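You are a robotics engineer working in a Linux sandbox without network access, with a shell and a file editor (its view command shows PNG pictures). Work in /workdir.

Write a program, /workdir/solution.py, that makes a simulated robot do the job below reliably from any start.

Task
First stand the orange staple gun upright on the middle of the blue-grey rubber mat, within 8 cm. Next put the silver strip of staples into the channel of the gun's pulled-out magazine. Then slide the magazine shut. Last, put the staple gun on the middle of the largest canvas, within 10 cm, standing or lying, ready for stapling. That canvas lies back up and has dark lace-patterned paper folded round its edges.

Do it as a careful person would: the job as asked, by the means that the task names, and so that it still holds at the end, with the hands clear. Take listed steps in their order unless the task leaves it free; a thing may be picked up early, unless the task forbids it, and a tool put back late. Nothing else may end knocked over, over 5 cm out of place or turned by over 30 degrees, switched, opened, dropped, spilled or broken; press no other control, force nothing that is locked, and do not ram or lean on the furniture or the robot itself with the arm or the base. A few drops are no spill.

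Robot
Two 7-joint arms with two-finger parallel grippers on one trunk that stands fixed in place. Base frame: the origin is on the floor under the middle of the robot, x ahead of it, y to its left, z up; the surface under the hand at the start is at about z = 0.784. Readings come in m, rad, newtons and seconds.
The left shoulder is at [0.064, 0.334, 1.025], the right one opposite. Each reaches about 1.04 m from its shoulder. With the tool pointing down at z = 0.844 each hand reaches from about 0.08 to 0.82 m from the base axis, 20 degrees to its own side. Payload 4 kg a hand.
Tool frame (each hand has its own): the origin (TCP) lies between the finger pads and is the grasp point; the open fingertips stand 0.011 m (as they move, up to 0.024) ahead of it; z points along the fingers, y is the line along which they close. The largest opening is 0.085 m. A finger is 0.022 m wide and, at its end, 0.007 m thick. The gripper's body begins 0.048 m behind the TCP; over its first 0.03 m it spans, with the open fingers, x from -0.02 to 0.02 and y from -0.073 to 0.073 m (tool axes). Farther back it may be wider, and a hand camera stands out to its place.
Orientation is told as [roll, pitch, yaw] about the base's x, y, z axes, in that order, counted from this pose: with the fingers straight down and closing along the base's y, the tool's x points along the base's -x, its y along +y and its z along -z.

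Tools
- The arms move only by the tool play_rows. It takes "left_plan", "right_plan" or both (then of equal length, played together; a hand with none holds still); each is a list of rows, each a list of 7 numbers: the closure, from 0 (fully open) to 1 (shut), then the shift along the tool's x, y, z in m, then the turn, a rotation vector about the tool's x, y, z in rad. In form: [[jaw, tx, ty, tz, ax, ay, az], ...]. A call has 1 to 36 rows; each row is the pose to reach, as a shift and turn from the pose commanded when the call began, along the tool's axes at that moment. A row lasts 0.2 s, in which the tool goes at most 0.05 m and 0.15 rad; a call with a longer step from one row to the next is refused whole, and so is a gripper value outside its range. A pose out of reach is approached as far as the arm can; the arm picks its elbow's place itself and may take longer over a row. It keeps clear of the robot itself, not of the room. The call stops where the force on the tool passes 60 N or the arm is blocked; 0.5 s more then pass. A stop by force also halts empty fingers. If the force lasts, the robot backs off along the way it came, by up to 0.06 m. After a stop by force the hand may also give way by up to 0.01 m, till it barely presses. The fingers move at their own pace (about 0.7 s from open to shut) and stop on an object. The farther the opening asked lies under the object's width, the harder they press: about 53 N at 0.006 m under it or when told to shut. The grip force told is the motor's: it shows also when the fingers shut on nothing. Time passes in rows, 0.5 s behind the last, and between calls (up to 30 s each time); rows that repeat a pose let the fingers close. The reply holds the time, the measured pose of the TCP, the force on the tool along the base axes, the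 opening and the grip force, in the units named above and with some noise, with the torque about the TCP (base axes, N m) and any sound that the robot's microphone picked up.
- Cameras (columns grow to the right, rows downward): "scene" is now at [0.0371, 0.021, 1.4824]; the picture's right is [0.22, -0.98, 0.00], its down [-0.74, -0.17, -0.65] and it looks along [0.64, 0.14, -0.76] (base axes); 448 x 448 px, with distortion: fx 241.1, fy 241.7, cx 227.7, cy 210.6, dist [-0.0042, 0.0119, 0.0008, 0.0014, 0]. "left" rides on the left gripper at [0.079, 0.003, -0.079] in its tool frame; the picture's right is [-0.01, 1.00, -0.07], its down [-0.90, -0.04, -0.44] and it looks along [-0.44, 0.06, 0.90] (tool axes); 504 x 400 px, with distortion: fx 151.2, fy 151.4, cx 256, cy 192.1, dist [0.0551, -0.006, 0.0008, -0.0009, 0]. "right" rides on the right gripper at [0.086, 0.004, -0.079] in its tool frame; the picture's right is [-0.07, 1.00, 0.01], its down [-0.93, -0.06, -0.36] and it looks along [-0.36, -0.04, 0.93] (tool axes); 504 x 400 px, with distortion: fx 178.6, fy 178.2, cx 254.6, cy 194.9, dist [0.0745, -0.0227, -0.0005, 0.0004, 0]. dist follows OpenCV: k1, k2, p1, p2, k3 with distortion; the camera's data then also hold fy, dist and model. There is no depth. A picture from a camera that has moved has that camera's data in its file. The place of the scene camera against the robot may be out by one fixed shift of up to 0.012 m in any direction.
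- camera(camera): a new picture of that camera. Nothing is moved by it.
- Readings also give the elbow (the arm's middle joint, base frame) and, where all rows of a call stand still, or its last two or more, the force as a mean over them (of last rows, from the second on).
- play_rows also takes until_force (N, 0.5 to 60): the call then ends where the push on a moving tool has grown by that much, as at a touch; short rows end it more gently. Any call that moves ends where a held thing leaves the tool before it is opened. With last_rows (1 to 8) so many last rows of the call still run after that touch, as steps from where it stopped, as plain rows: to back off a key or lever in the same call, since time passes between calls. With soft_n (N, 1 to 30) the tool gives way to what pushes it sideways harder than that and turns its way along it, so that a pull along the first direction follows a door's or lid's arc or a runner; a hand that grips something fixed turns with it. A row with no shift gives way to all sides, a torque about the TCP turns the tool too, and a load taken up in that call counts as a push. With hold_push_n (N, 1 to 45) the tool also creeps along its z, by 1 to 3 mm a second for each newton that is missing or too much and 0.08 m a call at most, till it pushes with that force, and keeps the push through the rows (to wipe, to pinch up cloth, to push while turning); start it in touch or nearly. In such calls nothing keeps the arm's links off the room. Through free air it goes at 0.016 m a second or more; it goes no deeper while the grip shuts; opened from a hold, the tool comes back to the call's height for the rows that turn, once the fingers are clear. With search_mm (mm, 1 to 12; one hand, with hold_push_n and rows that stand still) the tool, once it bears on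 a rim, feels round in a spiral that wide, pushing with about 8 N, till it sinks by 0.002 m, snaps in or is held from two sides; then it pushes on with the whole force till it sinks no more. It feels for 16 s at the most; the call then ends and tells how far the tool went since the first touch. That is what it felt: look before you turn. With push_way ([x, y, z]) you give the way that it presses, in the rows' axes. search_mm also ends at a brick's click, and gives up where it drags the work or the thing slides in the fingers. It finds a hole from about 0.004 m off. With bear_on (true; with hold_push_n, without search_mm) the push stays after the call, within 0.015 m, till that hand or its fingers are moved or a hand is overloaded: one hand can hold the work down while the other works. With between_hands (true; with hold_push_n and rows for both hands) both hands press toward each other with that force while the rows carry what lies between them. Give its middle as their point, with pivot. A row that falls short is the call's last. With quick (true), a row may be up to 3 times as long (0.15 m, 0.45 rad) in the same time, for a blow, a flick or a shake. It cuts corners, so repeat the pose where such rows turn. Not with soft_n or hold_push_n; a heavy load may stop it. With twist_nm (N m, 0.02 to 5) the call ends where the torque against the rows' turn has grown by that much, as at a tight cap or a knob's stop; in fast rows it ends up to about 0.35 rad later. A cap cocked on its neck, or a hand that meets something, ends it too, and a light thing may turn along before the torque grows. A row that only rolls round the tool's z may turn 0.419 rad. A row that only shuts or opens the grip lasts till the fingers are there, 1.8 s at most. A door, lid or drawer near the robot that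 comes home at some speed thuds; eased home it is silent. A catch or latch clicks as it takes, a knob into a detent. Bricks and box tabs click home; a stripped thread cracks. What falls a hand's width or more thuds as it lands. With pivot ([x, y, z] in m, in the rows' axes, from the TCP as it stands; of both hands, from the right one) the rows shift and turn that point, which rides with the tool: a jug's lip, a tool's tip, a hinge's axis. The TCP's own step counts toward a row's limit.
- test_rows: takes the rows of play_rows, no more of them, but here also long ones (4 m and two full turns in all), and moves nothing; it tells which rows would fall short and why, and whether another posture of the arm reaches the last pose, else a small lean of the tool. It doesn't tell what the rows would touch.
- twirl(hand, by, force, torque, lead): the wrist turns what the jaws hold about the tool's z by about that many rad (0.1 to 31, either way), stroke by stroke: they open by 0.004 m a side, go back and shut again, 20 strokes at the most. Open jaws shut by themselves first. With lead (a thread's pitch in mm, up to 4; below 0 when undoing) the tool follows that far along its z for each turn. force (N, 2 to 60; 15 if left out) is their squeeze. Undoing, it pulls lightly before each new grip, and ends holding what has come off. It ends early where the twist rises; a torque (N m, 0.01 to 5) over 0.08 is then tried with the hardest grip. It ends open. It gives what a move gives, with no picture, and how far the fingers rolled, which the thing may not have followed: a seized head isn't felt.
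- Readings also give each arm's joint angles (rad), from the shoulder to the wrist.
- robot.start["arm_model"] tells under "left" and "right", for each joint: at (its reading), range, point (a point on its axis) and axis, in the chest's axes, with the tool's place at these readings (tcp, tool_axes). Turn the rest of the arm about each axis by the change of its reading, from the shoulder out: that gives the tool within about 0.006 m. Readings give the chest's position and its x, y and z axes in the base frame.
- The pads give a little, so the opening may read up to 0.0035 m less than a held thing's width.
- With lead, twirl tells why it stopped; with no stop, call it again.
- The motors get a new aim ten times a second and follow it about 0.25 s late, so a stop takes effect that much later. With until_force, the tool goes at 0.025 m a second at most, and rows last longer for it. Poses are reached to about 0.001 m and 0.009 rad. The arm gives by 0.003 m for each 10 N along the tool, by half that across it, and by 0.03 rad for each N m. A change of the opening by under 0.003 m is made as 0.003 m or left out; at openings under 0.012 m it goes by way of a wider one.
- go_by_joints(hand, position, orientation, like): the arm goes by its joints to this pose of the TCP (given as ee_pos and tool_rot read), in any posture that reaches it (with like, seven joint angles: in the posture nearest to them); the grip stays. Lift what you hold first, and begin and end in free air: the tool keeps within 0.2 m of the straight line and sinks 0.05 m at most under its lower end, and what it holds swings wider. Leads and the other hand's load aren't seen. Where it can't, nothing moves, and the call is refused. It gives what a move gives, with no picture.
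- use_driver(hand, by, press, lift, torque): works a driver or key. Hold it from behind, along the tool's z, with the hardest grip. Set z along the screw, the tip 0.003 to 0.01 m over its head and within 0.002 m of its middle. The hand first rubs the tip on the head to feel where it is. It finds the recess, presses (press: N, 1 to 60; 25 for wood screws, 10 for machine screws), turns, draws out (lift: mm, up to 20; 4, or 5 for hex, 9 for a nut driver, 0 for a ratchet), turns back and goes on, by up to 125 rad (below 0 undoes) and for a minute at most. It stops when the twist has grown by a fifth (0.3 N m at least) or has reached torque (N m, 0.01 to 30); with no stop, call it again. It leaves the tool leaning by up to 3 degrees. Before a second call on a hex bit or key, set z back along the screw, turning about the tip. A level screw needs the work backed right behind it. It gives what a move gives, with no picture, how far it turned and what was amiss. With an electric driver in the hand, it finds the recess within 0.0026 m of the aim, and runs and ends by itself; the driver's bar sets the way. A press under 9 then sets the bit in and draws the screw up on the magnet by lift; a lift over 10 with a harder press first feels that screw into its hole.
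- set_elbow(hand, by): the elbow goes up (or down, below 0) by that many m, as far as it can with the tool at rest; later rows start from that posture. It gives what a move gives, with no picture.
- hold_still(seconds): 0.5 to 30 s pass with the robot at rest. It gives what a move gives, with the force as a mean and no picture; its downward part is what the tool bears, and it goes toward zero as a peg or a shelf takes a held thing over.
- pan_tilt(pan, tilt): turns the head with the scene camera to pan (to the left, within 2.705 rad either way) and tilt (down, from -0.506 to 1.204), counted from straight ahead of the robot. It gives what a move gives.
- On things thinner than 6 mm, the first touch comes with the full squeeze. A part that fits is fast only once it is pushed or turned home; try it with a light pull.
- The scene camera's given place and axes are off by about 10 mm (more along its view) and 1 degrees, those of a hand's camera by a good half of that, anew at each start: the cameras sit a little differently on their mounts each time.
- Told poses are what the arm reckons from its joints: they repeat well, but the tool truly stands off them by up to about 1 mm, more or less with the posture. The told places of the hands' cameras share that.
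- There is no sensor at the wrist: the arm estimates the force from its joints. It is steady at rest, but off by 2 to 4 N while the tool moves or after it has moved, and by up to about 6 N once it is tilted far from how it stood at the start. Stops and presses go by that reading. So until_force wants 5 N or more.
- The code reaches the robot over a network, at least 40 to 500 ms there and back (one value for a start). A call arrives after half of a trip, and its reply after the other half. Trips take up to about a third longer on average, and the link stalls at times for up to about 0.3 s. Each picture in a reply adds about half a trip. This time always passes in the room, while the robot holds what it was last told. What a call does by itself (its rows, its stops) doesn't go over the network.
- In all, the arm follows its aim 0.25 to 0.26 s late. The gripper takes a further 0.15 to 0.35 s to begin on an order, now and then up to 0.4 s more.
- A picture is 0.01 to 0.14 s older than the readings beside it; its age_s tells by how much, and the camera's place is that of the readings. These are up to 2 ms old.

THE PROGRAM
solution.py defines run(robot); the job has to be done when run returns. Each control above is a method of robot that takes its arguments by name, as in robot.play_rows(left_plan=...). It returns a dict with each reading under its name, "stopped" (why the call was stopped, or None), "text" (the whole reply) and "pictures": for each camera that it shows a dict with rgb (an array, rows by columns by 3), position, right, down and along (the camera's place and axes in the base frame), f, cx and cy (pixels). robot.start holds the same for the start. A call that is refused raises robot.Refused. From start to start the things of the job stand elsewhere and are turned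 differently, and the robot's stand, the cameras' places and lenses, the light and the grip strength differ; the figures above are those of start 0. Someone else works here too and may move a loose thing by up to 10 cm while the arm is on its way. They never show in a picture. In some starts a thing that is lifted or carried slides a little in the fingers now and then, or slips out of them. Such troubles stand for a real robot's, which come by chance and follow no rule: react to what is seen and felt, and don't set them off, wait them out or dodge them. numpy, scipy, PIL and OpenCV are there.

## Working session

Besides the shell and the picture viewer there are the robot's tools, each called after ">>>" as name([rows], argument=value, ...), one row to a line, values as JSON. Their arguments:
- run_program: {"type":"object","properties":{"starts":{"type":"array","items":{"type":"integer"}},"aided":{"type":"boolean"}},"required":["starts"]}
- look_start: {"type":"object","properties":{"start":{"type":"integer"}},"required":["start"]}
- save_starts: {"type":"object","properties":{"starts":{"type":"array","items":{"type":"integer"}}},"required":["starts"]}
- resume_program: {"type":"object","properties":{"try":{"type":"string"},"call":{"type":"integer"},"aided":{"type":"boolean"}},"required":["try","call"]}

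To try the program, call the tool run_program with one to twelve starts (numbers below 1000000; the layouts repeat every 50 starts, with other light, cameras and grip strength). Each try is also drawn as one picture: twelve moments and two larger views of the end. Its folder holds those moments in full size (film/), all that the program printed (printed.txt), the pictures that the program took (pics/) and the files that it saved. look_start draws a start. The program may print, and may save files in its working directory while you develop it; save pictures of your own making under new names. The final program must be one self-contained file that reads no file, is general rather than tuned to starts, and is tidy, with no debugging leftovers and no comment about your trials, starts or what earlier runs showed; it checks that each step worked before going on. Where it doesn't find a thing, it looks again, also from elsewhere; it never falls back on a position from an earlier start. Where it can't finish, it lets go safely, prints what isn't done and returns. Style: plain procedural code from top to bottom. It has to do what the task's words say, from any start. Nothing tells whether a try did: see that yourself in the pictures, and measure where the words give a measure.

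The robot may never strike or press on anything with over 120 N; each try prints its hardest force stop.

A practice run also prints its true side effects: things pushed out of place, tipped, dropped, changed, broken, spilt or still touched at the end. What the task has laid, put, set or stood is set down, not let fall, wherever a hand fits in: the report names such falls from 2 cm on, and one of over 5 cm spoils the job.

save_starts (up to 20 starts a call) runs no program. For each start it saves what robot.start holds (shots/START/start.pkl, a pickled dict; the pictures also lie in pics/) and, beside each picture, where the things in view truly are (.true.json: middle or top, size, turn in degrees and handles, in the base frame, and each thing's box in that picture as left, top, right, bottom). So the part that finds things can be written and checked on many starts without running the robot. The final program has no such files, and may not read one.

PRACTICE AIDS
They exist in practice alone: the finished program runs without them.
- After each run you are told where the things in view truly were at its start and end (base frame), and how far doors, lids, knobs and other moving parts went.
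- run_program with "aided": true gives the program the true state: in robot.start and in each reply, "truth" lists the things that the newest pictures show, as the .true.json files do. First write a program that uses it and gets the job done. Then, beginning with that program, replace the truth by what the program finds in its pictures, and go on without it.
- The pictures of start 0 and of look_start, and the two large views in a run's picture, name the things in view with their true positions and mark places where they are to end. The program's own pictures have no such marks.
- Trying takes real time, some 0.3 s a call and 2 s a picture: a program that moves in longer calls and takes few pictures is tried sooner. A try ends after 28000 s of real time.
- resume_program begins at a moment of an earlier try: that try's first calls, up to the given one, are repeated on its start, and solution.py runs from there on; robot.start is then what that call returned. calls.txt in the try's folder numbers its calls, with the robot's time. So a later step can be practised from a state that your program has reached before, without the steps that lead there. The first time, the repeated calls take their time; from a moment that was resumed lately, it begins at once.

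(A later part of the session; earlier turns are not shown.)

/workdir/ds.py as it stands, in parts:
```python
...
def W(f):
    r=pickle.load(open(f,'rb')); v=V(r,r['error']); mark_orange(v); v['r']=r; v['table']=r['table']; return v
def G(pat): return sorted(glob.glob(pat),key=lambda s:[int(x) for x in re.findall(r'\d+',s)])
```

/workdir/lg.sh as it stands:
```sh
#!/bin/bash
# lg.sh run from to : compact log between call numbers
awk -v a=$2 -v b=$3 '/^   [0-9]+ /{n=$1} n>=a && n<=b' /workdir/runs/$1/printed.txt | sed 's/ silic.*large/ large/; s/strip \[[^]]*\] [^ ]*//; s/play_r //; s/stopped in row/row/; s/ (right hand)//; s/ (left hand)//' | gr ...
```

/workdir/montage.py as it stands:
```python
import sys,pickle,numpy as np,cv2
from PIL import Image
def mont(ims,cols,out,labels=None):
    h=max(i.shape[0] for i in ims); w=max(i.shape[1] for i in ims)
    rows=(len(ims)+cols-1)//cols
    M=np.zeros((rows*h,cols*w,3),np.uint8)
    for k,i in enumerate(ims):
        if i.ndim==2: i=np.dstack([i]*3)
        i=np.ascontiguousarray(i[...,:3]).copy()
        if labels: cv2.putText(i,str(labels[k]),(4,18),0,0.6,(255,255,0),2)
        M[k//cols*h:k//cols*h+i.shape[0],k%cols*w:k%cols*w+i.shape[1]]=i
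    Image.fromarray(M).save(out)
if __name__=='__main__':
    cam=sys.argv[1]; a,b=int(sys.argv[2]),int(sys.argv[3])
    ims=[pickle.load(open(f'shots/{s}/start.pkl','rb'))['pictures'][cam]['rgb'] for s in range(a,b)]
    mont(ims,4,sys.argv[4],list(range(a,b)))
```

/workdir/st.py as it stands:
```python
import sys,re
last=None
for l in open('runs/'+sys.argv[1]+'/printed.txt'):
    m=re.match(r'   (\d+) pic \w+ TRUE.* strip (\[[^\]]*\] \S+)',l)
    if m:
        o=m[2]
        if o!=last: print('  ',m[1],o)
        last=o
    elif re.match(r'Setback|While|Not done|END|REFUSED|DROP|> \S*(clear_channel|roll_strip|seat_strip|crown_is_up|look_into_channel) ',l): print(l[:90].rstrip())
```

```bash
cd /workdir && python3 st.py 060_start20304
```

```text
   4 [0.472, 0.324, 0.79] 43.0/0
> x/look_into_channel False 0.6s
DROP 0.15 0.0 25
Setback while standing the gun on the mat: dropped on purpose
   69 [0.44, 0.032, 0.79] 56.0/0
> x/look_into_channel False 0.5s
> x/clear_channel None 0.1s
   106 [0.45, 0.032, 0.79] 55.0/0
> x/look_into_channel False 0.6s
Setback while standing the gun on the mat: the strip lies too close to the gun
   172 [0.449, 0.032, 0.79] 55.0/0
> x/look_into_channel False 0.5s
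Setback while standing the gun on the mat: the left hand shut on nothing
> x/look_into_channel False 0.6s
> take_strip/crown_is_up True 0.0s
   257 [0.45, 0.032, 0.79] 54.0/0
Setback while standing the gun on the mat: the left hand shut on nothing
> x/look_into_channel False 0.6s
Setback while standing the gun on the mat: the left hand shut on nothing
> x/look_into_channel False 0.6s
Setback while standing the gun on the mat: the left hand shut on nothing
> x/look_into_channel False 0.6s
> take_strip/crown_is_up True 0.0s
Setback while standing the gun on the mat: the left hand shut on nothing
> x/look_into_channel False 0.5s
> take_strip/crown_is_up True 0.0s
   481 [0.451, 0.032, 0.79] 54.0/0
DROP 0.185 0.0 0
Setback while standing the gun on the mat: dropped on purpose
   513 [0.344, 0.077, 0.807] -171.0/16
   551 [0.348, 0.076, 0.799] -172.0/0
> x/look_into_channel True 1.2s
> x/clear_channel None 0.0s
   572 [0.347, 0.076, 0.799] -173.0/0
> x/look_into_channel True 0.5s
END t 961.6 calls 578
```

```bash
cd /workdir && (./lg.sh 060_start20304 205 216 170; ./lg.sh 060_start20304 494 540 170| grep -E "^>|o0.0[12]") | grep -v pic | sed 's/ q\[.*el....//; s/the force on the tool.*//; s/ guess.*//'; python3 - <<'E'
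from ds import *
fs=G('runs/060_start20304/s[0-9]*.pkl')
n=lambda f:int(re.findall(r'/s(\d+)_',f)[0])
pick=[[f for f in fs if n(f)>=a and k in f][0] for a,k in ((74,'look_into'),(197,'hover'),(518,'look_into'))]
print(pick)
mont([W(f)['rgb'][40:330,90:420] for f in pick],3,'v/a.png')
E
```

```text
   205 L t444 [0.46, 0.0233, 0.8189] F[-0.7, 1.7, 1.2] o0.0272/0   
   206 L t445 [0.46, 0.0234, 0.8189] F[-0.8, 1.7, 1.2] o0.0000/57   
Setback while standing the gun on the mat: the left hand shut on nothing
   207 L t446 [0.46, 0.0234, 0.8189] F[-0.7, 1.7, 1.2] o0.0198/0   
   208 L t449 [0.4599, 0.0232, 0.8788] F[0.1, 1.4, 0.7] o0.0198/0   
   209 L t450 [0.4599, 0.0239, 0.9965] F[-0.8, 1.2, 0.3] o0.0198/0   
   210 go_by_ L t453 [0.3298, 0.5202, 1.0196] F[-1.8, 1.2, -0.8] o0.0198/0   
   211 R t456 [0.1761, -0.2033, 1.0588] F[-0.5, -1.0, 0.0] o0.0851/0   
> find_gun/search_gun (([ 0.3715 -0.0846  0.79  ] rpy[-0.5 -0.3 99.5]) 0.8627) 0.4s
> follow/find_rectangle ([ 0.358 -0.088  0.792] 0.1745 0.5105) 0.5s
> follow/find_rectangle ([ 0.358 -0.088  0.792] 0.1745 0.5105) 0.6s
> x/follow ([ 0.35  -0.084  0.792] 0.1745) 1.1s
   214 go_by_ R t462 [0.4203, -0.34, 1.0197] F[-0.2, -1.7, -0.6] o0.0851/0   
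   215 L t467 [0.3361, 0.1217, 0.996] F[-1.1, 0.9, 1.0] o0.0851/0   
   216 L t469 [0.336, 0.1206, 0.9909] F[-1.0, 0.2, 1.2] o0.0851/0   
   494 L t834 [0.4548, 0.0294, 0.8101] F[-0.7, 2.2, 3.5] o0.0272/0 6 row 13: 
   495 L t836 [0.4548, 0.0294, 0.8101] F[-1.0, 2.4, 3.2] o0.0272/0 6 row 4: 
   496 L t837 [0.4547, 0.0295, 0.8145] F[-1.7, 1.4, 1.4] o0.0272/0   
   497 L t837 [0.4546, 0.0296, 0.813] F[-1.5, 0.7, 1.9] o0.0272/0   
   498 L t838 [0.4549, 0.0292, 0.8148] F[-1.7, 1.7, 2.8] o0.0272/0   
   499 L t839 [0.4551, 0.0298, 0.8141] F[-0.9, 1.2, 1.3] o0.0272/0   
   500 L t840 [0.4544, 0.029, 0.8143] F[-0.9, 1.7, 1.1] o0.0272/0   
   501 L t841 [0.4545, 0.0291, 0.8139] F[-1.4, 1.9, -0.3] o0.0115/78   
   502 L t843 [0.4548, 0.0289, 0.8529] F[-0.5, 2.4, 0.7] o0.0115/78   
   503 L t844 [0.4316, 0.1705, 0.8531] F[-0.2, 2.0, 2.1] o0.0115/78   
   504 L t849 [0.33, 0.1539, 0.853] F[0.2, 1.6, 1.1] o0.0112/78   
   505 L t850 [0.3396, 0.0994, 0.853] F[0.0, 2.0, 0.9] o0.0112/77   
   506 L t851 [0.3397, 0.0995, 0.8531] F[-0.2, 1.9, 1.2] o0.0253/0   
   507 L t852 [0.3397, 0.0995, 0.8531] F[-0.3, 1.9, 1.3] o0.0253/0   
   508 L t854 [0.3399, 0.1, 0.9138] F[0.1, 1.9, 1.2] o0.0253/0   
   509 L t855 [0.3403, 0.0998, 0.9956] F[-1.3, 0.4, 0.5] o0.0253/0   
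   510 go_by_ L t865 [0.3309, 0.5202, 1.0199] F[-1.0, 0.4, 1.1] o0.0253/0   
> find_gun/search_gun (([ 0.3712 -0.0848  0.7899] rpy[-0.4 -0.2 99.4]) 0.8504) 0.3s
> follow/find_rectangle ([ 0.354 -0.088  0.792] 0.1745 0.5212) 0.4s
> follow/find_rectangle ([ 0.354 -0.088  0.792] 0.1745 0.5212) 0.5s
> x/follow ([ 0.35  -0.084  0.792] 0.1745) 0.9s
> fit look_into_channel (([ 0.3692 -0.0842  0.7903] rpy[-0.3 -0.2 98.2]) 0.8162)
> fit look_into_channel (([ 0.3679 -0.083   0.7923] rpy[ 0. -0. 98.]) 0.9422)
> look_into_channel/centre_on_channel (([ 0.3701 -0.0827  0.792 ] rpy[ 0.   0.  99.4]) 1.7917) 0.4s
> look_into_channel/channel_end 0.1630 0.0s
> come_up_to_gun/fit_resting_gun (([ 0.3707 -0.0851  0.7936] rpy[ 0.   0.2 98.5]) 0.9315) 0.0s
> come_up_to_gun/fit_resting_gun (([ 0.3698 -0.0867  0.7934] rpy[ 0.   0.6 99.2]) 0.9041) 0.0s
   536 R t904 [0.381, -0.153, 0.8581] F[-0.9, -0.6, -0.5] o0.0282/78   
   537 L t906 [0.3428, 0.0968, 0.8245] F[0.1, 1.8, 1.6] o0.0173/0   
   538 L t908 [0.3419, 0.1038, 0.8244] F[-0.1, 2.5, -0.3] o0.0173/0 15 row 6: 
['runs/060_start20304/s074_look_into_channel.pkl', 'runs/060_start20304/s197_hover_over_strip.pkl', 'runs/060_start20304/s518_look_into_channel.pkl']
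```

View /workdir/v/a.png

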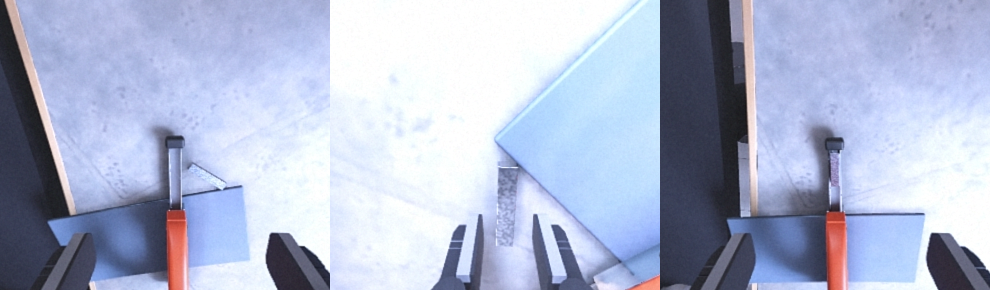

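```bash
cd /workdir && ls && cat build.sh && wc -l p0.py p1.py p2.py p3.py && for f in p0 p1 p2 p3; do cmp $f.py old/v8/$f.py; done
```

```text
F.npy
build.sh
cal.pkl
canv.pkl
caps.pkl
caps2.pkl
dbg.py
ds.py
e0.py
e1.py
e10.py
e11.py
e12.py
e13.py
e14.py
e2.py
e3.py
e4.py
e5.py
e6.py
e7.py
e8.py
e9.py
ed.py
lg.sh
ls.sh
mc.py
mg.sh
mk.py
mkcaps.py
montage.py
mp.py
old
p0.py
p1.py
p2.py
p3.py
pics
pre.py
runs
shots
sm.sh
solution.py
st.py
start0
t1.py
t10.py
t11.py
t12.py
t13.py
t14.py
t15.py
t16.py
t17.py
t18.py
t19.py
t2.py
t20.py
t21.py
t22.py
t23.py
t24.py
t3.py
t30.py
t31.py
t32.py
t33.py
t34.py
t4.py
t40.py
t41.py
t42.py
t43.py
t44.py
t45.py
t46.py
t5.py
t50.py
t51.py
t52.py
t53.py
t54.py
t55.py
t56.py
t57.py
t58.py
t59.py
t6.py
t60.py
t61.py
t62.py
t63.py
t7.py
t8.py
t9.py
tr.py
v
vis0.py
x1.py
x2.py
x3.py
x4.py
x5.py
x6.py
x7.py
xkin.py
xlib.py
#!/bin/bash
cd /workdir; cat p0.py p1.py p2.py p3.py "$@" > solution.py; python3 -c "import solution" && wc -l solution.py
  201 p0.py
  143 p1.py
  188 p2.py
  807 p3.py
 1339 total
```

```bash
cd /workdir && cat p0.py p1.py
```

```text
"""Stands the staple gun on the mat, loads and shuts its magazine, and puts it on the largest canvas.

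The right hand handles the gun; the left hand handles the strip and pushes the magazine.
"""
from itertools import product
from types import SimpleNamespace

import cv2
import numpy as np
from numpy.linalg import norm
from scipy.ndimage import gaussian_filter, map_coordinates
from scipy.optimize import least_squares
from scipy.spatial.transform import Rotation

X, Y, Z = np.eye(3)
DOWN = np.diag([-1.0, 1.0, -1.0])


# ---------------------------------------------------------------- geometry

def unit(v):
    return np.asarray(v, float) / norm(v)


def turn(vector):
    """Rotation matrix of a rotation vector."""
    return cv2.Rodrigues(np.asarray(vector, float))[0]


def turn_of(matrix):
    return Rotation.from_matrix(matrix).as_rotvec()


def heading(angle):
    return np.array([np.cos(angle), np.sin(angle), 0.0])


def azimuth(v):
    return np.arctan2(v[1], v[0])


def flat(v):
    return np.array([v[0], v[1], 0.0])


def axes(z, x):
    """Axes (as columns) with this z, and with x as near to the given one as it can be."""
    z = unit(z)
    x = unit(x - z * (z @ x))
    return np.column_stack([x, np.cross(z, x), z])


def at(pose, local):
    """Where points lie that are given in a pose, which is (origin, axes)."""
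    return pose[0] + np.asarray(local) @ pose[1].T


def within(pose, points):
    return (points - pose[0]) @ pose[1]


def compose(pose, local_pose):
    return at(pose, local_pose[0]), pose[1] @ local_pose[1]


def inverse(pose):
    return -pose[0] @ pose[1], pose[1].T


# ---------------------------------------------------------------- pictures

def corrected(view, error):
    """The view with its camera shifted and turned by error, in the camera's own axes."""
    return dict(view, pos=view["pos"] + error[:3] @ view["R"], R=turn(error[3:]) @ view["R"])


def project(view, points):
    """Pixels of points; those behind the camera or far aside land outside the picture."""
    q = (points - view["pos"]) @ view["R"].T
    x, y = (q[..., i] / np.maximum(q[..., 2], 1e-3) for i in (0, 1))
    k1, k2, p1, p2, k3 = view["dist"]
    r2 = np.minimum(x * x + y * y, view["rim"])
    gain = 1 + k1 * r2 + k2 * r2 ** 2 + k3 * r2 ** 3 + np.clip(2 * (p1 * y + p2 * x), -0.02, 0.02)
    return np.stack([x * gain + p2 * r2, y * gain + p1 * r2], -1) * view["f"] + view["c"]


def rays(view, pixels):
    seen = (pixels - view["c"]) / view["f"]
    k1, k2, p1, p2, k3 = view["dist"]
    q = seen
    for _ in range(8):
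        r2 = np.minimum((q * q).sum(-1, keepdims=True), view["rim"])
        gain = 1 + k1 * r2 + k2 * r2 ** 2 + k3 * r2 ** 3 + 2 * (q @ [[p2], [p1]])
        q = (seen - r2 * [p2, p1]) / gain
    return q @ view["R"][:2] + view["R"][2]


def on_level(view, pixels, height):
    d = rays(view, pixels)
    return view["pos"] + d * (height - view["pos"][2]) / np.minimum(d[..., 2:], -1e-3)


def make_view(picture):
    height, width = picture["rgb"].shape[:2]
    f = np.array([picture["f"], picture.get("fy", picture["f"])])
    return {"rgb": np.ascontiguousarray(picture["rgb"], np.uint8), "pos": np.array(picture["position"], float),
            "R": np.array([picture["right"], picture["down"], picture["along"]], float),
            "f": f, "c": np.array([picture["cx"], picture["cy"]]), "dist": picture.get("dist", [0] * 5),
            "rim": 0.27 * (height ** 2 + width ** 2) / f[0] ** 2, "free": np.ones((height, width), np.float32)}


def past_gripper(view, tcp, tool, opening):
    """Mask of the pixels of a hand's picture that its own gripper leaves free."""
    height, width = view["free"].shape
    d = rays(view, np.stack(np.meshgrid(np.arange(0.5, width, 2), np.arange(0.5, height, 2)), -1)) @ tool
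    eye = (view["pos"] - tcp) @ tool
    tip = 0.027 - 0.013 * (opening / 0.085) ** 2
    hidden = np.zeros(d.shape[:2], bool)
    for x, ahead in ((-0.013, tip), (0.0, tip), (0.014, tip), (0.022, tip - 0.04)):
        p = eye + d * (x - eye[0]) / np.minimum(d[..., :1], -1e-3)
        out = np.abs(p[..., 1]) - opening / 2
        hidden |= (out > -0.001) & (p[..., 2] < np.minimum(ahead, tip - 1.5 * (out - 0.012))) | (p[..., 2] < -0.045)
    return cv2.resize((~hidden).astype(np.float32), (width, height), interpolation=cv2.INTER_NEAREST)


def level_grid(centre, half, step, angle=0.0):
    """Points of a level square about centre; the columns run along angle."""
    a = np.arange(-round(half / step), round(half / step) + 1) * step
    return centre + a[None, :, None] * heading(angle) + a[:, None, None] * heading(angle + np.pi / 2)


def sample(view, image, points):
    """What an image of the view shows at a grid of points, and which of them it sees."""
    uv = project(view, points).astype(np.float32)
    seen = cv2.remap(view["free"], uv, None, cv2.INTER_LINEAR) > 0.99
    return cv2.remap(image, uv, None, cv2.INTER_LINEAR, borderMode=cv2.BORDER_REPLICATE), seen


def blur(image, sigma):
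    return cv2.GaussianBlur(image, (0, 0), sigma)


def shrink(mask, size):
    return cv2.erode(mask.astype(np.uint8), np.ones((size, size), np.uint8)) > 0


def log_colour(view):
    return np.log(view["rgb"].astype(np.float32) + 20)


# ---------------------------------------------------------------- camera calibration

def table_matches(views, height):
    """Pixel pairs of patches of the table top that two of the views both show."""
    centre = flat(np.mean([on_level(v, v["c"] - [0, 50], height) for v in views], 0)) + height * Z
    step, half, reach = 0.0015, 14, 20
    grid = level_grid(centre, 0.33, step)
    maps = []
    for view in views:
        grey, seen = sample(view, blur(log_colour(view).mean(-1), 0.6), grid)
        seen &= norm(grid - view["pos"], axis=-1) < 1.9 * (view["pos"][2] - height)
        maps.append((np.tanh((blur(grey, 1.0) - blur(grey, 3.5)) / 0.03), shrink(seen, 2 * half + 7)))
    places = range(half + reach, len(grid) - half - reach, 16)
    matches = []
    for i, (a, seen_a) in enumerate(maps):
        for j, (b, seen_b) in enumerate(maps[:i]):
            pairs = []
            for r, c in [(r, c) for r in places for c in places if seen_a[r, c] and seen_b[r, c]]:
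                n = half + reach
                score = cv2.matchTemplate(b[r - n:r + n + 1, c - n:c + n + 1],
                                          a[r - half:r + half + 1, c - half:c + half + 1], cv2.TM_CCOEFF_NORMED)
                _, best, _, (x, y) = cv2.minMaxLoc(score)
                if best < 0.5 or min(x, y) < 1 or max(x, y) >= 2 * reach:
                    continue
                peak = [k - reach + (s[2] - s[0]) / (4 * s[1] - 2 * s[0] - 2 * s[2] + 1e-9)
                        for k, s in ((x, score[y, x - 1:x + 2]), (y, score[y - 1:y + 2, x]))]
                if cv2.circle(score, (x, y), 4, 0, -1).max() < best - 0.1:
                    pairs.append([grid[r, c], grid[r, c] + step * flat(peak)])
            if pairs:
                pairs = np.array(pairs)
                matches.append((i, j, project(views[i], pairs[:, 0]), project(views[j], pairs[:, 1])))
    return matches


def calibrate(views, height):
    """How a hand's camera truly sits, the table's height, and how many patches agree on that."""
    def misfit(x):
        fixed = [corrected(v, x[:6]) for v in views]
        return np.concatenate([(on_level(fixed[i], a, x[6]) - on_level(fixed[j], b, x[6]))[:, :2]
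                               for i, j, a, b in matches])

    x = np.r_[np.zeros(6), height]
    for scales in ((0.01, 0.005, 0.003, 0.002, 0.001), (0.002, 0.001, 0.001, 0.0007)):
        matches = table_matches([corrected(v, x[:6]) for v in views], x[6])
        if not matches:
            return np.zeros(6), height, 0
        for scale in scales:
            weight = 1 / (1 + (misfit(x) ** 2).sum(1, keepdims=True) / scale ** 2) / scale
            x = least_squares(lambda x: np.r_[(misfit(x) * weight).ravel(), x[:3] / 0.005, x[3:6] / 0.008],
                              x, x_scale=0.01, max_nfev=4).x
    return x[:6], x[6], int((norm(misfit(x), axis=1) < 0.001).sum())


# ---------------------------------------------------------------- finding the gun
# A gun pose is (origin, frame): the middle of its sole, and as columns the directions
# to its rear, to its side and to its top. Outlines are (rearward, upward, half thickness).

BODY = np.array([(-65, 17, 13), (93, 17, 13), (94, 36, 13), (86, 51, 13), (70, 68, 11.5), (50, 82, 10), (25, 97, 8),
                 (0, 108.5, 7), (-23, 115, 7), (-59, 117, 10), (-72, 116, 11), (-86, 109, 11), (-94, 59, 13.5),
                 (-73, 54.5, 13.5)]) / 1000
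HOLE = np.array([(-52, 58, 13), (-40, 47, 13), (53, 46.5, 13), (50, 54, 9), (41, 61, 10), (19, 74, 11), (-2, 83, 10),
                 (-15, 87, 9), (-40, 88, 10), (-48, 83, 13)]) / 1000
LEVER = np.array([(-57, 117, 10), (-34, 135, 10), (8, 146, 10), (63, 151, 10), (97, 146, 10), (92, 131, 10),
                  (60, 134, 10), (10, 128, 10), (-25, 115, 10)]) / 1000
NOSE = np.array([(-92, 2, 12), (-62, 2, 12), (-72, 53, 12), (-94, 57, 12)]) / 1000
MAGAZINE = np.array([(90, 0, 10), (188, 0, 10), (191, 0, 13), (204, 0, 13), (204, 22, 13), (191, 22, 13),
                     (188, 12, 10), (90, 12, 10)]) / 1000
HEAD = BODY[-5:]
GUN_MIDDLE = np.array([0.0, 0.0, 0.0595])


def faces(outline):
    return np.array([outline[:, [0, 2, 1]] * [1, side, 1] for side in (1, -1)])


def prism(view, pose, outlines):
    """Mask of a slab of the gun whose faces have these outlines."""
    mask = np.zeros(view["free"].shape, np.uint8)
    rings = [np.round(np.clip(project(view, at(pose, faces(o))), -3000, 3000) * 8).astype(np.int32) for o in outlines]
    for side in (0, 1):
        cv2.fillPoly(mask, [ring[side] for ring in rings], 1, shift=3)
    for a, b in rings:
        for quad in np.stack([a, np.roll(a, 1, 0), np.roll(b, 1, 0), b], 1):
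            cv2.fillPoly(mask, [quad], 1, shift=3)
    return mask > 0


def signed_distance(mask):
    inside, outside = (cv2.distanceTransform(m.astype(np.uint8), cv2.DIST_L2, 5) for m in (mask, ~mask))
    return np.clip(np.where(mask, 0.5 - inside, outside - 0.5), -300, 300)


def read(image, pixels):
    return map_coordinates(image, [pixels[..., 1], pixels[..., 0]], order=1, mode="nearest")


def mark_orange(view):
    """Adds the orange patches of the picture to the view."""
    rgb = blur(view["rgb"].astype(np.float32), 0.7)
    red, green = rgb[..., 0] + 10, rgb[..., 1] + 10
    cast = np.clip(np.median(red / green), 0.8, 1.2)
    excess = red - np.minimum(green * cast, 265)
    share = excess / red
    near, about = (cv2.dilate(excess, np.ones((n, n))) for n in (5, 41))
    mask = (share > 0.14) & (excess > 0.4 * about) | (red > 230) & (red - green > 30) & (excess > 20)
    mask = mask & (excess > 0.45 * near) | (share > 0.5) & (excess > 30) & (excess > 0.25 * about)
    _, labels = cv2.connectedComponents(mask.astype(np.uint8), connectivity=4)
    strong = np.bincount(labels.ravel(), ((share > 0.36) & (excess > 45) & mask).ravel())
    view["patches"] = labels * (strong > 3 + 0.03 * np.bincount(labels.ravel()))[labels]
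    view["orange"] = view["patches"] > 0
    view["to_orange"] = blur(signed_distance(view["orange"]), 0.8)
    view["clear"] = (view["free"] > 0) & ((rgb[..., 0] < 240) | view["orange"])


def gun_shape(view, pose):
    """Where the gun would show orange."""
    shape = prism(view, pose, [BODY, HOLE])
    eye = within(pose, view["pos"])
    if eye[2] > 0.12:
        shape &= ~prism(view, pose, [LEVER])
    if eye[0] < -0.095:
        shape = shape & ~prism(view, pose, [NOSE]) | prism(view, pose, [HEAD])
    return shape


def gun_match(view, pose):
    """Overlap, 0 to 1, of the gun in this pose with the orange patches that it touches."""
    shape, clear = gun_shape(view, pose), view["clear"]
    touched = np.bincount(view["patches"][shape], minlength=view["patches"].max() + 1) > 0
    orange = touched[view["patches"]] & view["orange"]
    return np.count_nonzero(shape & orange & clear) / (np.count_nonzero((shape | orange) & clear) + 20)


def fit_gun(view, guess, leeway, pivot=GUN_MIDDLE):
    """Fits the gun's silhouette. leeway: how far it may shift along, and turn about, its own axes."""
    rings = [ring for outline in (BODY, HOLE) for ring in faces(outline)]
    rim = np.concatenate([np.linspace(a, b, int(norm(a - b) / 0.004) + 1, endpoint=False)
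                          for ring in rings for a, b in zip(ring, np.roll(ring, 1, 0))]
                         + [faces(BODY)[0] * [1, k, 1] for k in np.linspace(-0.7, 0.7, 7)])
    inner = np.pad(shrink(view["clear"], 5)[3:-3, 3:-3], 3).astype(np.float32)

    def pose(x):
        frame = guess[1] @ turn(x[3:])
        return at(guess, pivot + x[:3]) - frame @ pivot, frame

    def misfit(change):
        gaps = read(view["to_orange"], project(view, at(pose(x + change), rim[used])))
        return np.r_[weight * gaps, (x + change) / leeway]

    x = np.zeros(6)
    for scale in (30, 15, 8, 4, 2, 1.5, 1.5):
        cover = cv2.blur(gun_shape(view, pose(x)).astype(np.float32), (3, 3))
        pixels = project(view, at(pose(x), rim))
        used = (np.abs(read(cover, pixels) - 0.55) < 0.38) & (read(inner, pixels) > 0.9)
        if used.sum() < 10:
            break
        weight = 0.5 / np.sqrt(scale) / np.hypot(1, (read(view["to_orange"], pixels[used]) / scale) ** 2)
        x = x + least_squares(misfit, np.zeros(6), x_scale=[0.01] * 3 + [0.1] * 3, max_nfev=6).x
    return pose(x), gun_match(view, pose(x))


def stands(pose):
    return pose[1][2, 2] > 0.9


def fit_resting_gun(view, guess):
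    standing, lying = [0.05, 0.05, 0.002, 0.01, 0.01, 0.3], [0.05, 0.004, 0.05, 0.05, 0.5, 0.04]
    return fit_gun(view, guess, standing if stands(guess) else lying)


def orange_patches(view, least):
    """The pixels of the largest orange patches, the largest first."""
    sizes = np.bincount(view["patches"].ravel())
    return [np.argwhere(view["patches"] == label)[::3, ::-1]
            for label in 1 + np.argsort(-sizes[1:])[:3] if sizes[label] >= least]


def search_gun(view, table):
    """The gun as it lies or stands in a picture from above, and how well that matches."""
    guesses = []
    for pixels in orange_patches(view, 60):
        area = np.maximum(-rays(view, pixels)[:, 2], 0.3) ** -3.0
        for side in (1, -1, 0):
            if side:
                middle = np.average(on_level(view, pixels, table + 0.016), 0, area)
            else:
                middle = on_level(view, pixels.mean(0), table + 0.063)
            for angle in np.radians(np.arange(0, 360, 20)):
                frame = axes(side * np.cross(heading(angle), Z) if side else Z, heading(angle))
                pose = middle - frame @ [-0.01, 0, 0.058], frame
                guesses.append((gun_match(view, pose), side, pose))
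    guesses.sort(key=lambda g: -g[0])
    fits = [fit_resting_gun(view, g[2]) for side in (1, -1, 0) for g in [g for g in guesses if g[1] == side][:3]]
    return max(fits, key=lambda fit: fit[1], default=(None, 0.0))
```

```bash
cd /workdir && cat p2.py
```

```text
# ---------------------------------------------------------------- finding the mat, the canvas and the strip
# Edges are (half length, half width, 1 or -1 as the colour gets warmer or cooler outward).
# Warmth is a weighted sum of the logarithms of red, green and blue.

MAT = SimpleNamespace(name="mat", height=0.006, edges=[(0.155, 0.075, 1)], warmth=[1.0, 0.0, -1.0], least=0.48)
CANVAS = SimpleNamespace(name="canvas", height=0.014, edges=[(0.113, 0.113, 1), (0.147, 0.147, -1)],
                         warmth=[1.9, -2.2, 0.0], least=0.42)
WALL_TOP = 0.011
CHANNEL_END = 0.192
STRIP_HEIGHT = 0.008


def slopes(image):
    return [cv2.Sobel(image, -1, dx, 1 - dx, scale=1 / 8) for dx in (1, 0)]


def line_kernel(size, step, start, end):
    """Filter that averages along a line whose ends are given from the kernel's middle."""
    kernel = np.zeros((size, size), np.uint8)
    a, b = (tuple(int(round(16 * (k / step + size // 2))) for k in p[:2]) for p in (start, end))
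    cv2.line(kernel, a, b, 255, 1, cv2.LINE_AA, 4)
    return kernel.astype(np.float32) / kernel.sum()


def sides(half_length, half_width, angle):
    """(outward normal, start, end) of a rectangle's sides about its middle, the long ones first."""
    a, b = heading(angle), heading(angle + np.pi / 2)
    return [(s * n, s * n * out - along, s * n * out + along)
            for n, out, along in ((b, half_width, a * half_length), (a, half_length, b * half_width)) for s in (1, -1)]


def correlate(image, kernel):
    return cv2.filter2D(image.astype(np.float32), -1, kernel.astype(np.float32), borderType=cv2.BORDER_CONSTANT)


def edge_directions(image, sigma):
    """The image's slopes, each about 1 long where there is an edge at all."""
    slope = np.array(slopes(blur(image, sigma)))
    return slope / np.hypot(norm(slope, axis=0), 0.015)


def either_way(v):
    """A level direction with its angle doubled, which is the same for its opposite."""
    return [v[0] ** 2 - v[1] ** 2, 2 * v[0] * v[1]]


def find_rectangle(views, thing, centre, reach):
    """The likeliest place of the mat or the canvas within reach of centre, as (middle, angle, score)."""
    step = 0.004
    radius = max(np.hypot(a, b) for a, b, _ in thing.edges) + 3 * step
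    grid = level_grid(centre, reach + radius, step)
    total, count = 0.0, 0.0
    for view in views:
        colour, seen = sample(view, blur(log_colour(view), 1.0), grid)
        seen = shrink(seen & (sample(view, view["to_orange"], grid)[0] > 0), 5)
        warmer, brighter = edge_directions(colour @ thing.warmth, 1.2), edge_directions(colour.mean(-1), 0.8)
        total = total + seen * np.array([*2 * warmer, *either_way(brighter)]) / 3
        count = count + seen
    field = total / np.maximum(count, 1)
    allowed = (norm(grid - centre, axis=-1) < reach).astype(np.uint8)
    best = (centre, 0.0, -1.0)
    for angle in np.radians(np.arange(0, 180, 2)):
        lines = [([*sign * n[:2], *either_way(n)], norm(p - q), line_kernel(2 * int(radius / step) + 1, step, p, q))
                 for a, b, sign in thing.edges for n, p, q in sides(a, b, angle)]
        score = sum(correlate(field[k], sum(way[k] * length * line for way, length, line in lines)) for k in range(4))
        _, top, _, (col, row) = cv2.minMaxLoc(score / sum(line[1] for line in lines), allowed)
        best = max(best, (grid[row, col], angle, top), key=lambda found: found[2])
    return best


def sharp_edges(views, grid):
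    """On a level grid: the strength (xx, xy, yy) of sharp edges, where it is coloured, and where no view sees it."""
    step = norm(grid[0, 1] - grid[0, 0])
    total, weights = 0.0, 0.0
    for view in views:
        colour, seen = sample(view, log_colour(view), grid)
        grey, seen = colour.mean(-1), shrink(seen, 5)
        gx, gy = slopes((blur(grey, 0.0007 / step) - 0.9 * blur(grey, 0.0025 / step)) * 0.001 / step)
        size = np.hypot(gx, gy)
        floor = max(0.008, 5 * np.median(size[seen])) if seen.any() else 1.0
        edges = np.array([gx * gx, gx * gy, gy * gy]) / (size ** 2 + floor ** 2)
        weight = seen * (0.25 / norm(grid - view["pos"], axis=-1)) ** 3
        coloured = np.ptp(colour - np.median(log_colour(view)[view["free"] > 0], 0), axis=-1) > 0.5
        total = total + weight * np.array([*edges, coloured])
        weights = weights + weight
    mean = total / (weights + 0.05)
    return mean[:3], mean[3], weights == 0


def strip_scores(edges, coloured, unseen, step, angle):
    """How much each place looks like a speckled grey bar of the strip's size that lies by itself at this angle."""
    a, b = heading(angle), heading(angle + np.pi / 2)
    across, lengthwise = (np.tensordot([n[0] ** 2, 2 * n[0] * n[1], n[1] ** 2], edges, 1) for n in (b, a))

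    def mean_on(image, *lines):
        kernels = [line_kernel(2 * int(0.055 / step) + 1, 1000 * step, u0 * a + w0 * b, u1 * a + w1 * b)
                   for u0, w0, u1, w1 in lines]
        return correlate(image, np.mean(kernels, 0))

    flanks = mean_on(across, (-30, 5.6, 30, 5.6), (-30, -5.6, 30, -5.6))
    ends = np.minimum(*(mean_on(lengthwise, (u, -5.6, u, 5.6)) for u in (-30, 30)))
    speckle = mean_on(lengthwise, *((-27, w, 27, w) for w in (-3, 0, 3)))
    streak = mean_on(across, (-27, 0, 27, 0))
    beyond = np.max([mean_on(across + 0.4 * unseen, (u, w, u + 16, w)) for u in (-52, 36) for w in (-5.6, 5.6)], 0)
    beside = mean_on(across + lengthwise, (-30, 18, 30, 18), (-30, -18, 30, -18))
    tint = mean_on(coloured, *((-27, w, 27, w) for w in (-4, 0, 4)))
    return 1.45 * flanks + 0.6 * ends + 1.5 * speckle - 0.9 * streak - 1.2 * beyond - 1.5 * beside - 1.5 * tint


def find_strips(views, centre, half, count=1):
    """The likeliest places of the strip about centre, each as (middle of its top, angle, score)."""
    step = 0.0012 if half > 0.1 else 0.0008
    angles = np.radians(np.arange(0, 180, 4 if half > 0.1 else 2))
    grid = level_grid(centre, half + 0.055, step)
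    maps = sharp_edges(views, grid)
    scores = np.array([strip_scores(*maps, step, angle) for angle in angles])
    best = scores.max(0)
    best[np.abs(grid - centre).max(-1) > half] = -1
    found = []
    for _ in range(count):
        _, top, _, (col, row) = cv2.minMaxLoc(best)
        found.append((grid[row, col], angles[scores[:, row, col].argmax()], top))
        cv2.circle(best, (col, row), int(0.035 / step), -1, -1)
    return found


def without_magazine(view, gun):
    """The view with the pulled-out magazine painted over, as its edges are much like the strip's."""
    mask = ~shrink(~prism(view, gun, [MAGAZINE]), 3)
    return dict(view, rgb=cv2.inpaint(view["rgb"], mask.astype(np.uint8), 5, cv2.INPAINT_TELEA))


def band(view, pose, start, end, height, across):
    """Brightness on a level band along a pose's x: the rows run across it, the columns are 1 mm apart."""
    u, w = np.meshgrid(np.arange(start, end, 0.001), across)
    return sample(view, log_colour(view).mean(-1), at(pose, np.stack([u, w, 0 * u + height], -1)))


def centre_on_channel(view, gun, reach, swing):
    """The gun's pose, shifted and swung so that the bright wall tops and the dark cap line up, and a score."""
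    step = 0.0001
    across = np.arange(-300, 301) * step
    shifts = np.arange(-reach, reach, step)
    best = (gun, -9.0)
    for angle in np.arange(-swing, swing + 1e-4, 0.004):
        frame = axes(Z, turn(angle * Z) @ gun[1][:, 0])
        pose = at(gun, [0.17, 0, 0]) - 0.17 * frame[:, 0], frame
        grey, seen = band(view, pose, 0.112, 0.186, WALL_TOP, across)
        ridge = gaussian_filter(grey, (4, 1.5)) - gaussian_filter(grey, (15, 1.5))
        walls = (np.tanh(ridge / 0.12) * seen).sum(1) / (seen.sum(1) + 8)
        grey, seen = band(view, pose, 0.193, 0.202, 0.02, across)
        cap = (np.tanh(gaussian_filter(grey, (5, 1), (1, 0)) / 0.02) * seen).mean(1)
        score = sum(np.interp(shifts + side * 0.0078, across, walls)
                    + 0.5 * side * np.interp(shifts + side * 0.0117, across, cap) for side in (1, -1))
        if score.max() > best[1]:
            best = (pose[0] + shifts[score.argmax()] * frame[:, 1], frame), score.max()
    return best


def channel_end(view, gun):
    """How far behind the gun's middle the bright wall tops end at the cap."""
    across = np.arange(-0.02, 0.0201, 0.0005)
    grey, _ = band(view, gun, 0.095, 0.21, 0.02, across)
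    ridge = np.tanh((gaussian_filter(grey, (0.8, 1)) - gaussian_filter(grey, (3, 1))) / 0.12)
    walls = sum(ridge[np.abs(across - side * 0.00725) < 0.001].max(0) for side in (1, -1))
    return 0.095 + 0.001 * np.cumsum(walls - 0.75).argmax()


def speckle_in_channel(view, gun):
    """How speckled the channel's middle is from wall to wall: staples are, its bare floor is not."""
    grey, _ = band(view, gun, 0.118, 0.184, WALL_TOP, np.arange(-0.004, 0.0041, 0.0005))
    fine = gaussian_filter(grey, (1, 0.5)) - gaussian_filter(grey, (1, 2.5))
    return min(np.median(np.abs(half)) for half in np.array_split(fine, 2))


def find_clutter(views, centre):
    """Points about centre where the views show something that is unlike the table top."""
    grid = level_grid(centre, 0.3, 0.005)
    votes, count = 0, 0
    for view in views:
        colour, seen = sample(view, blur(log_colour(view), 1.5), grid)
        if seen.any():
            change = colour - np.median(colour[seen], 0)
            votes = votes + (seen & ((change.mean(-1) < -0.6) | (np.ptp(change, axis=-1) > 0.6)))
            count = count + seen
    return grid[shrink(votes > 0.6 * count, 2)]
```

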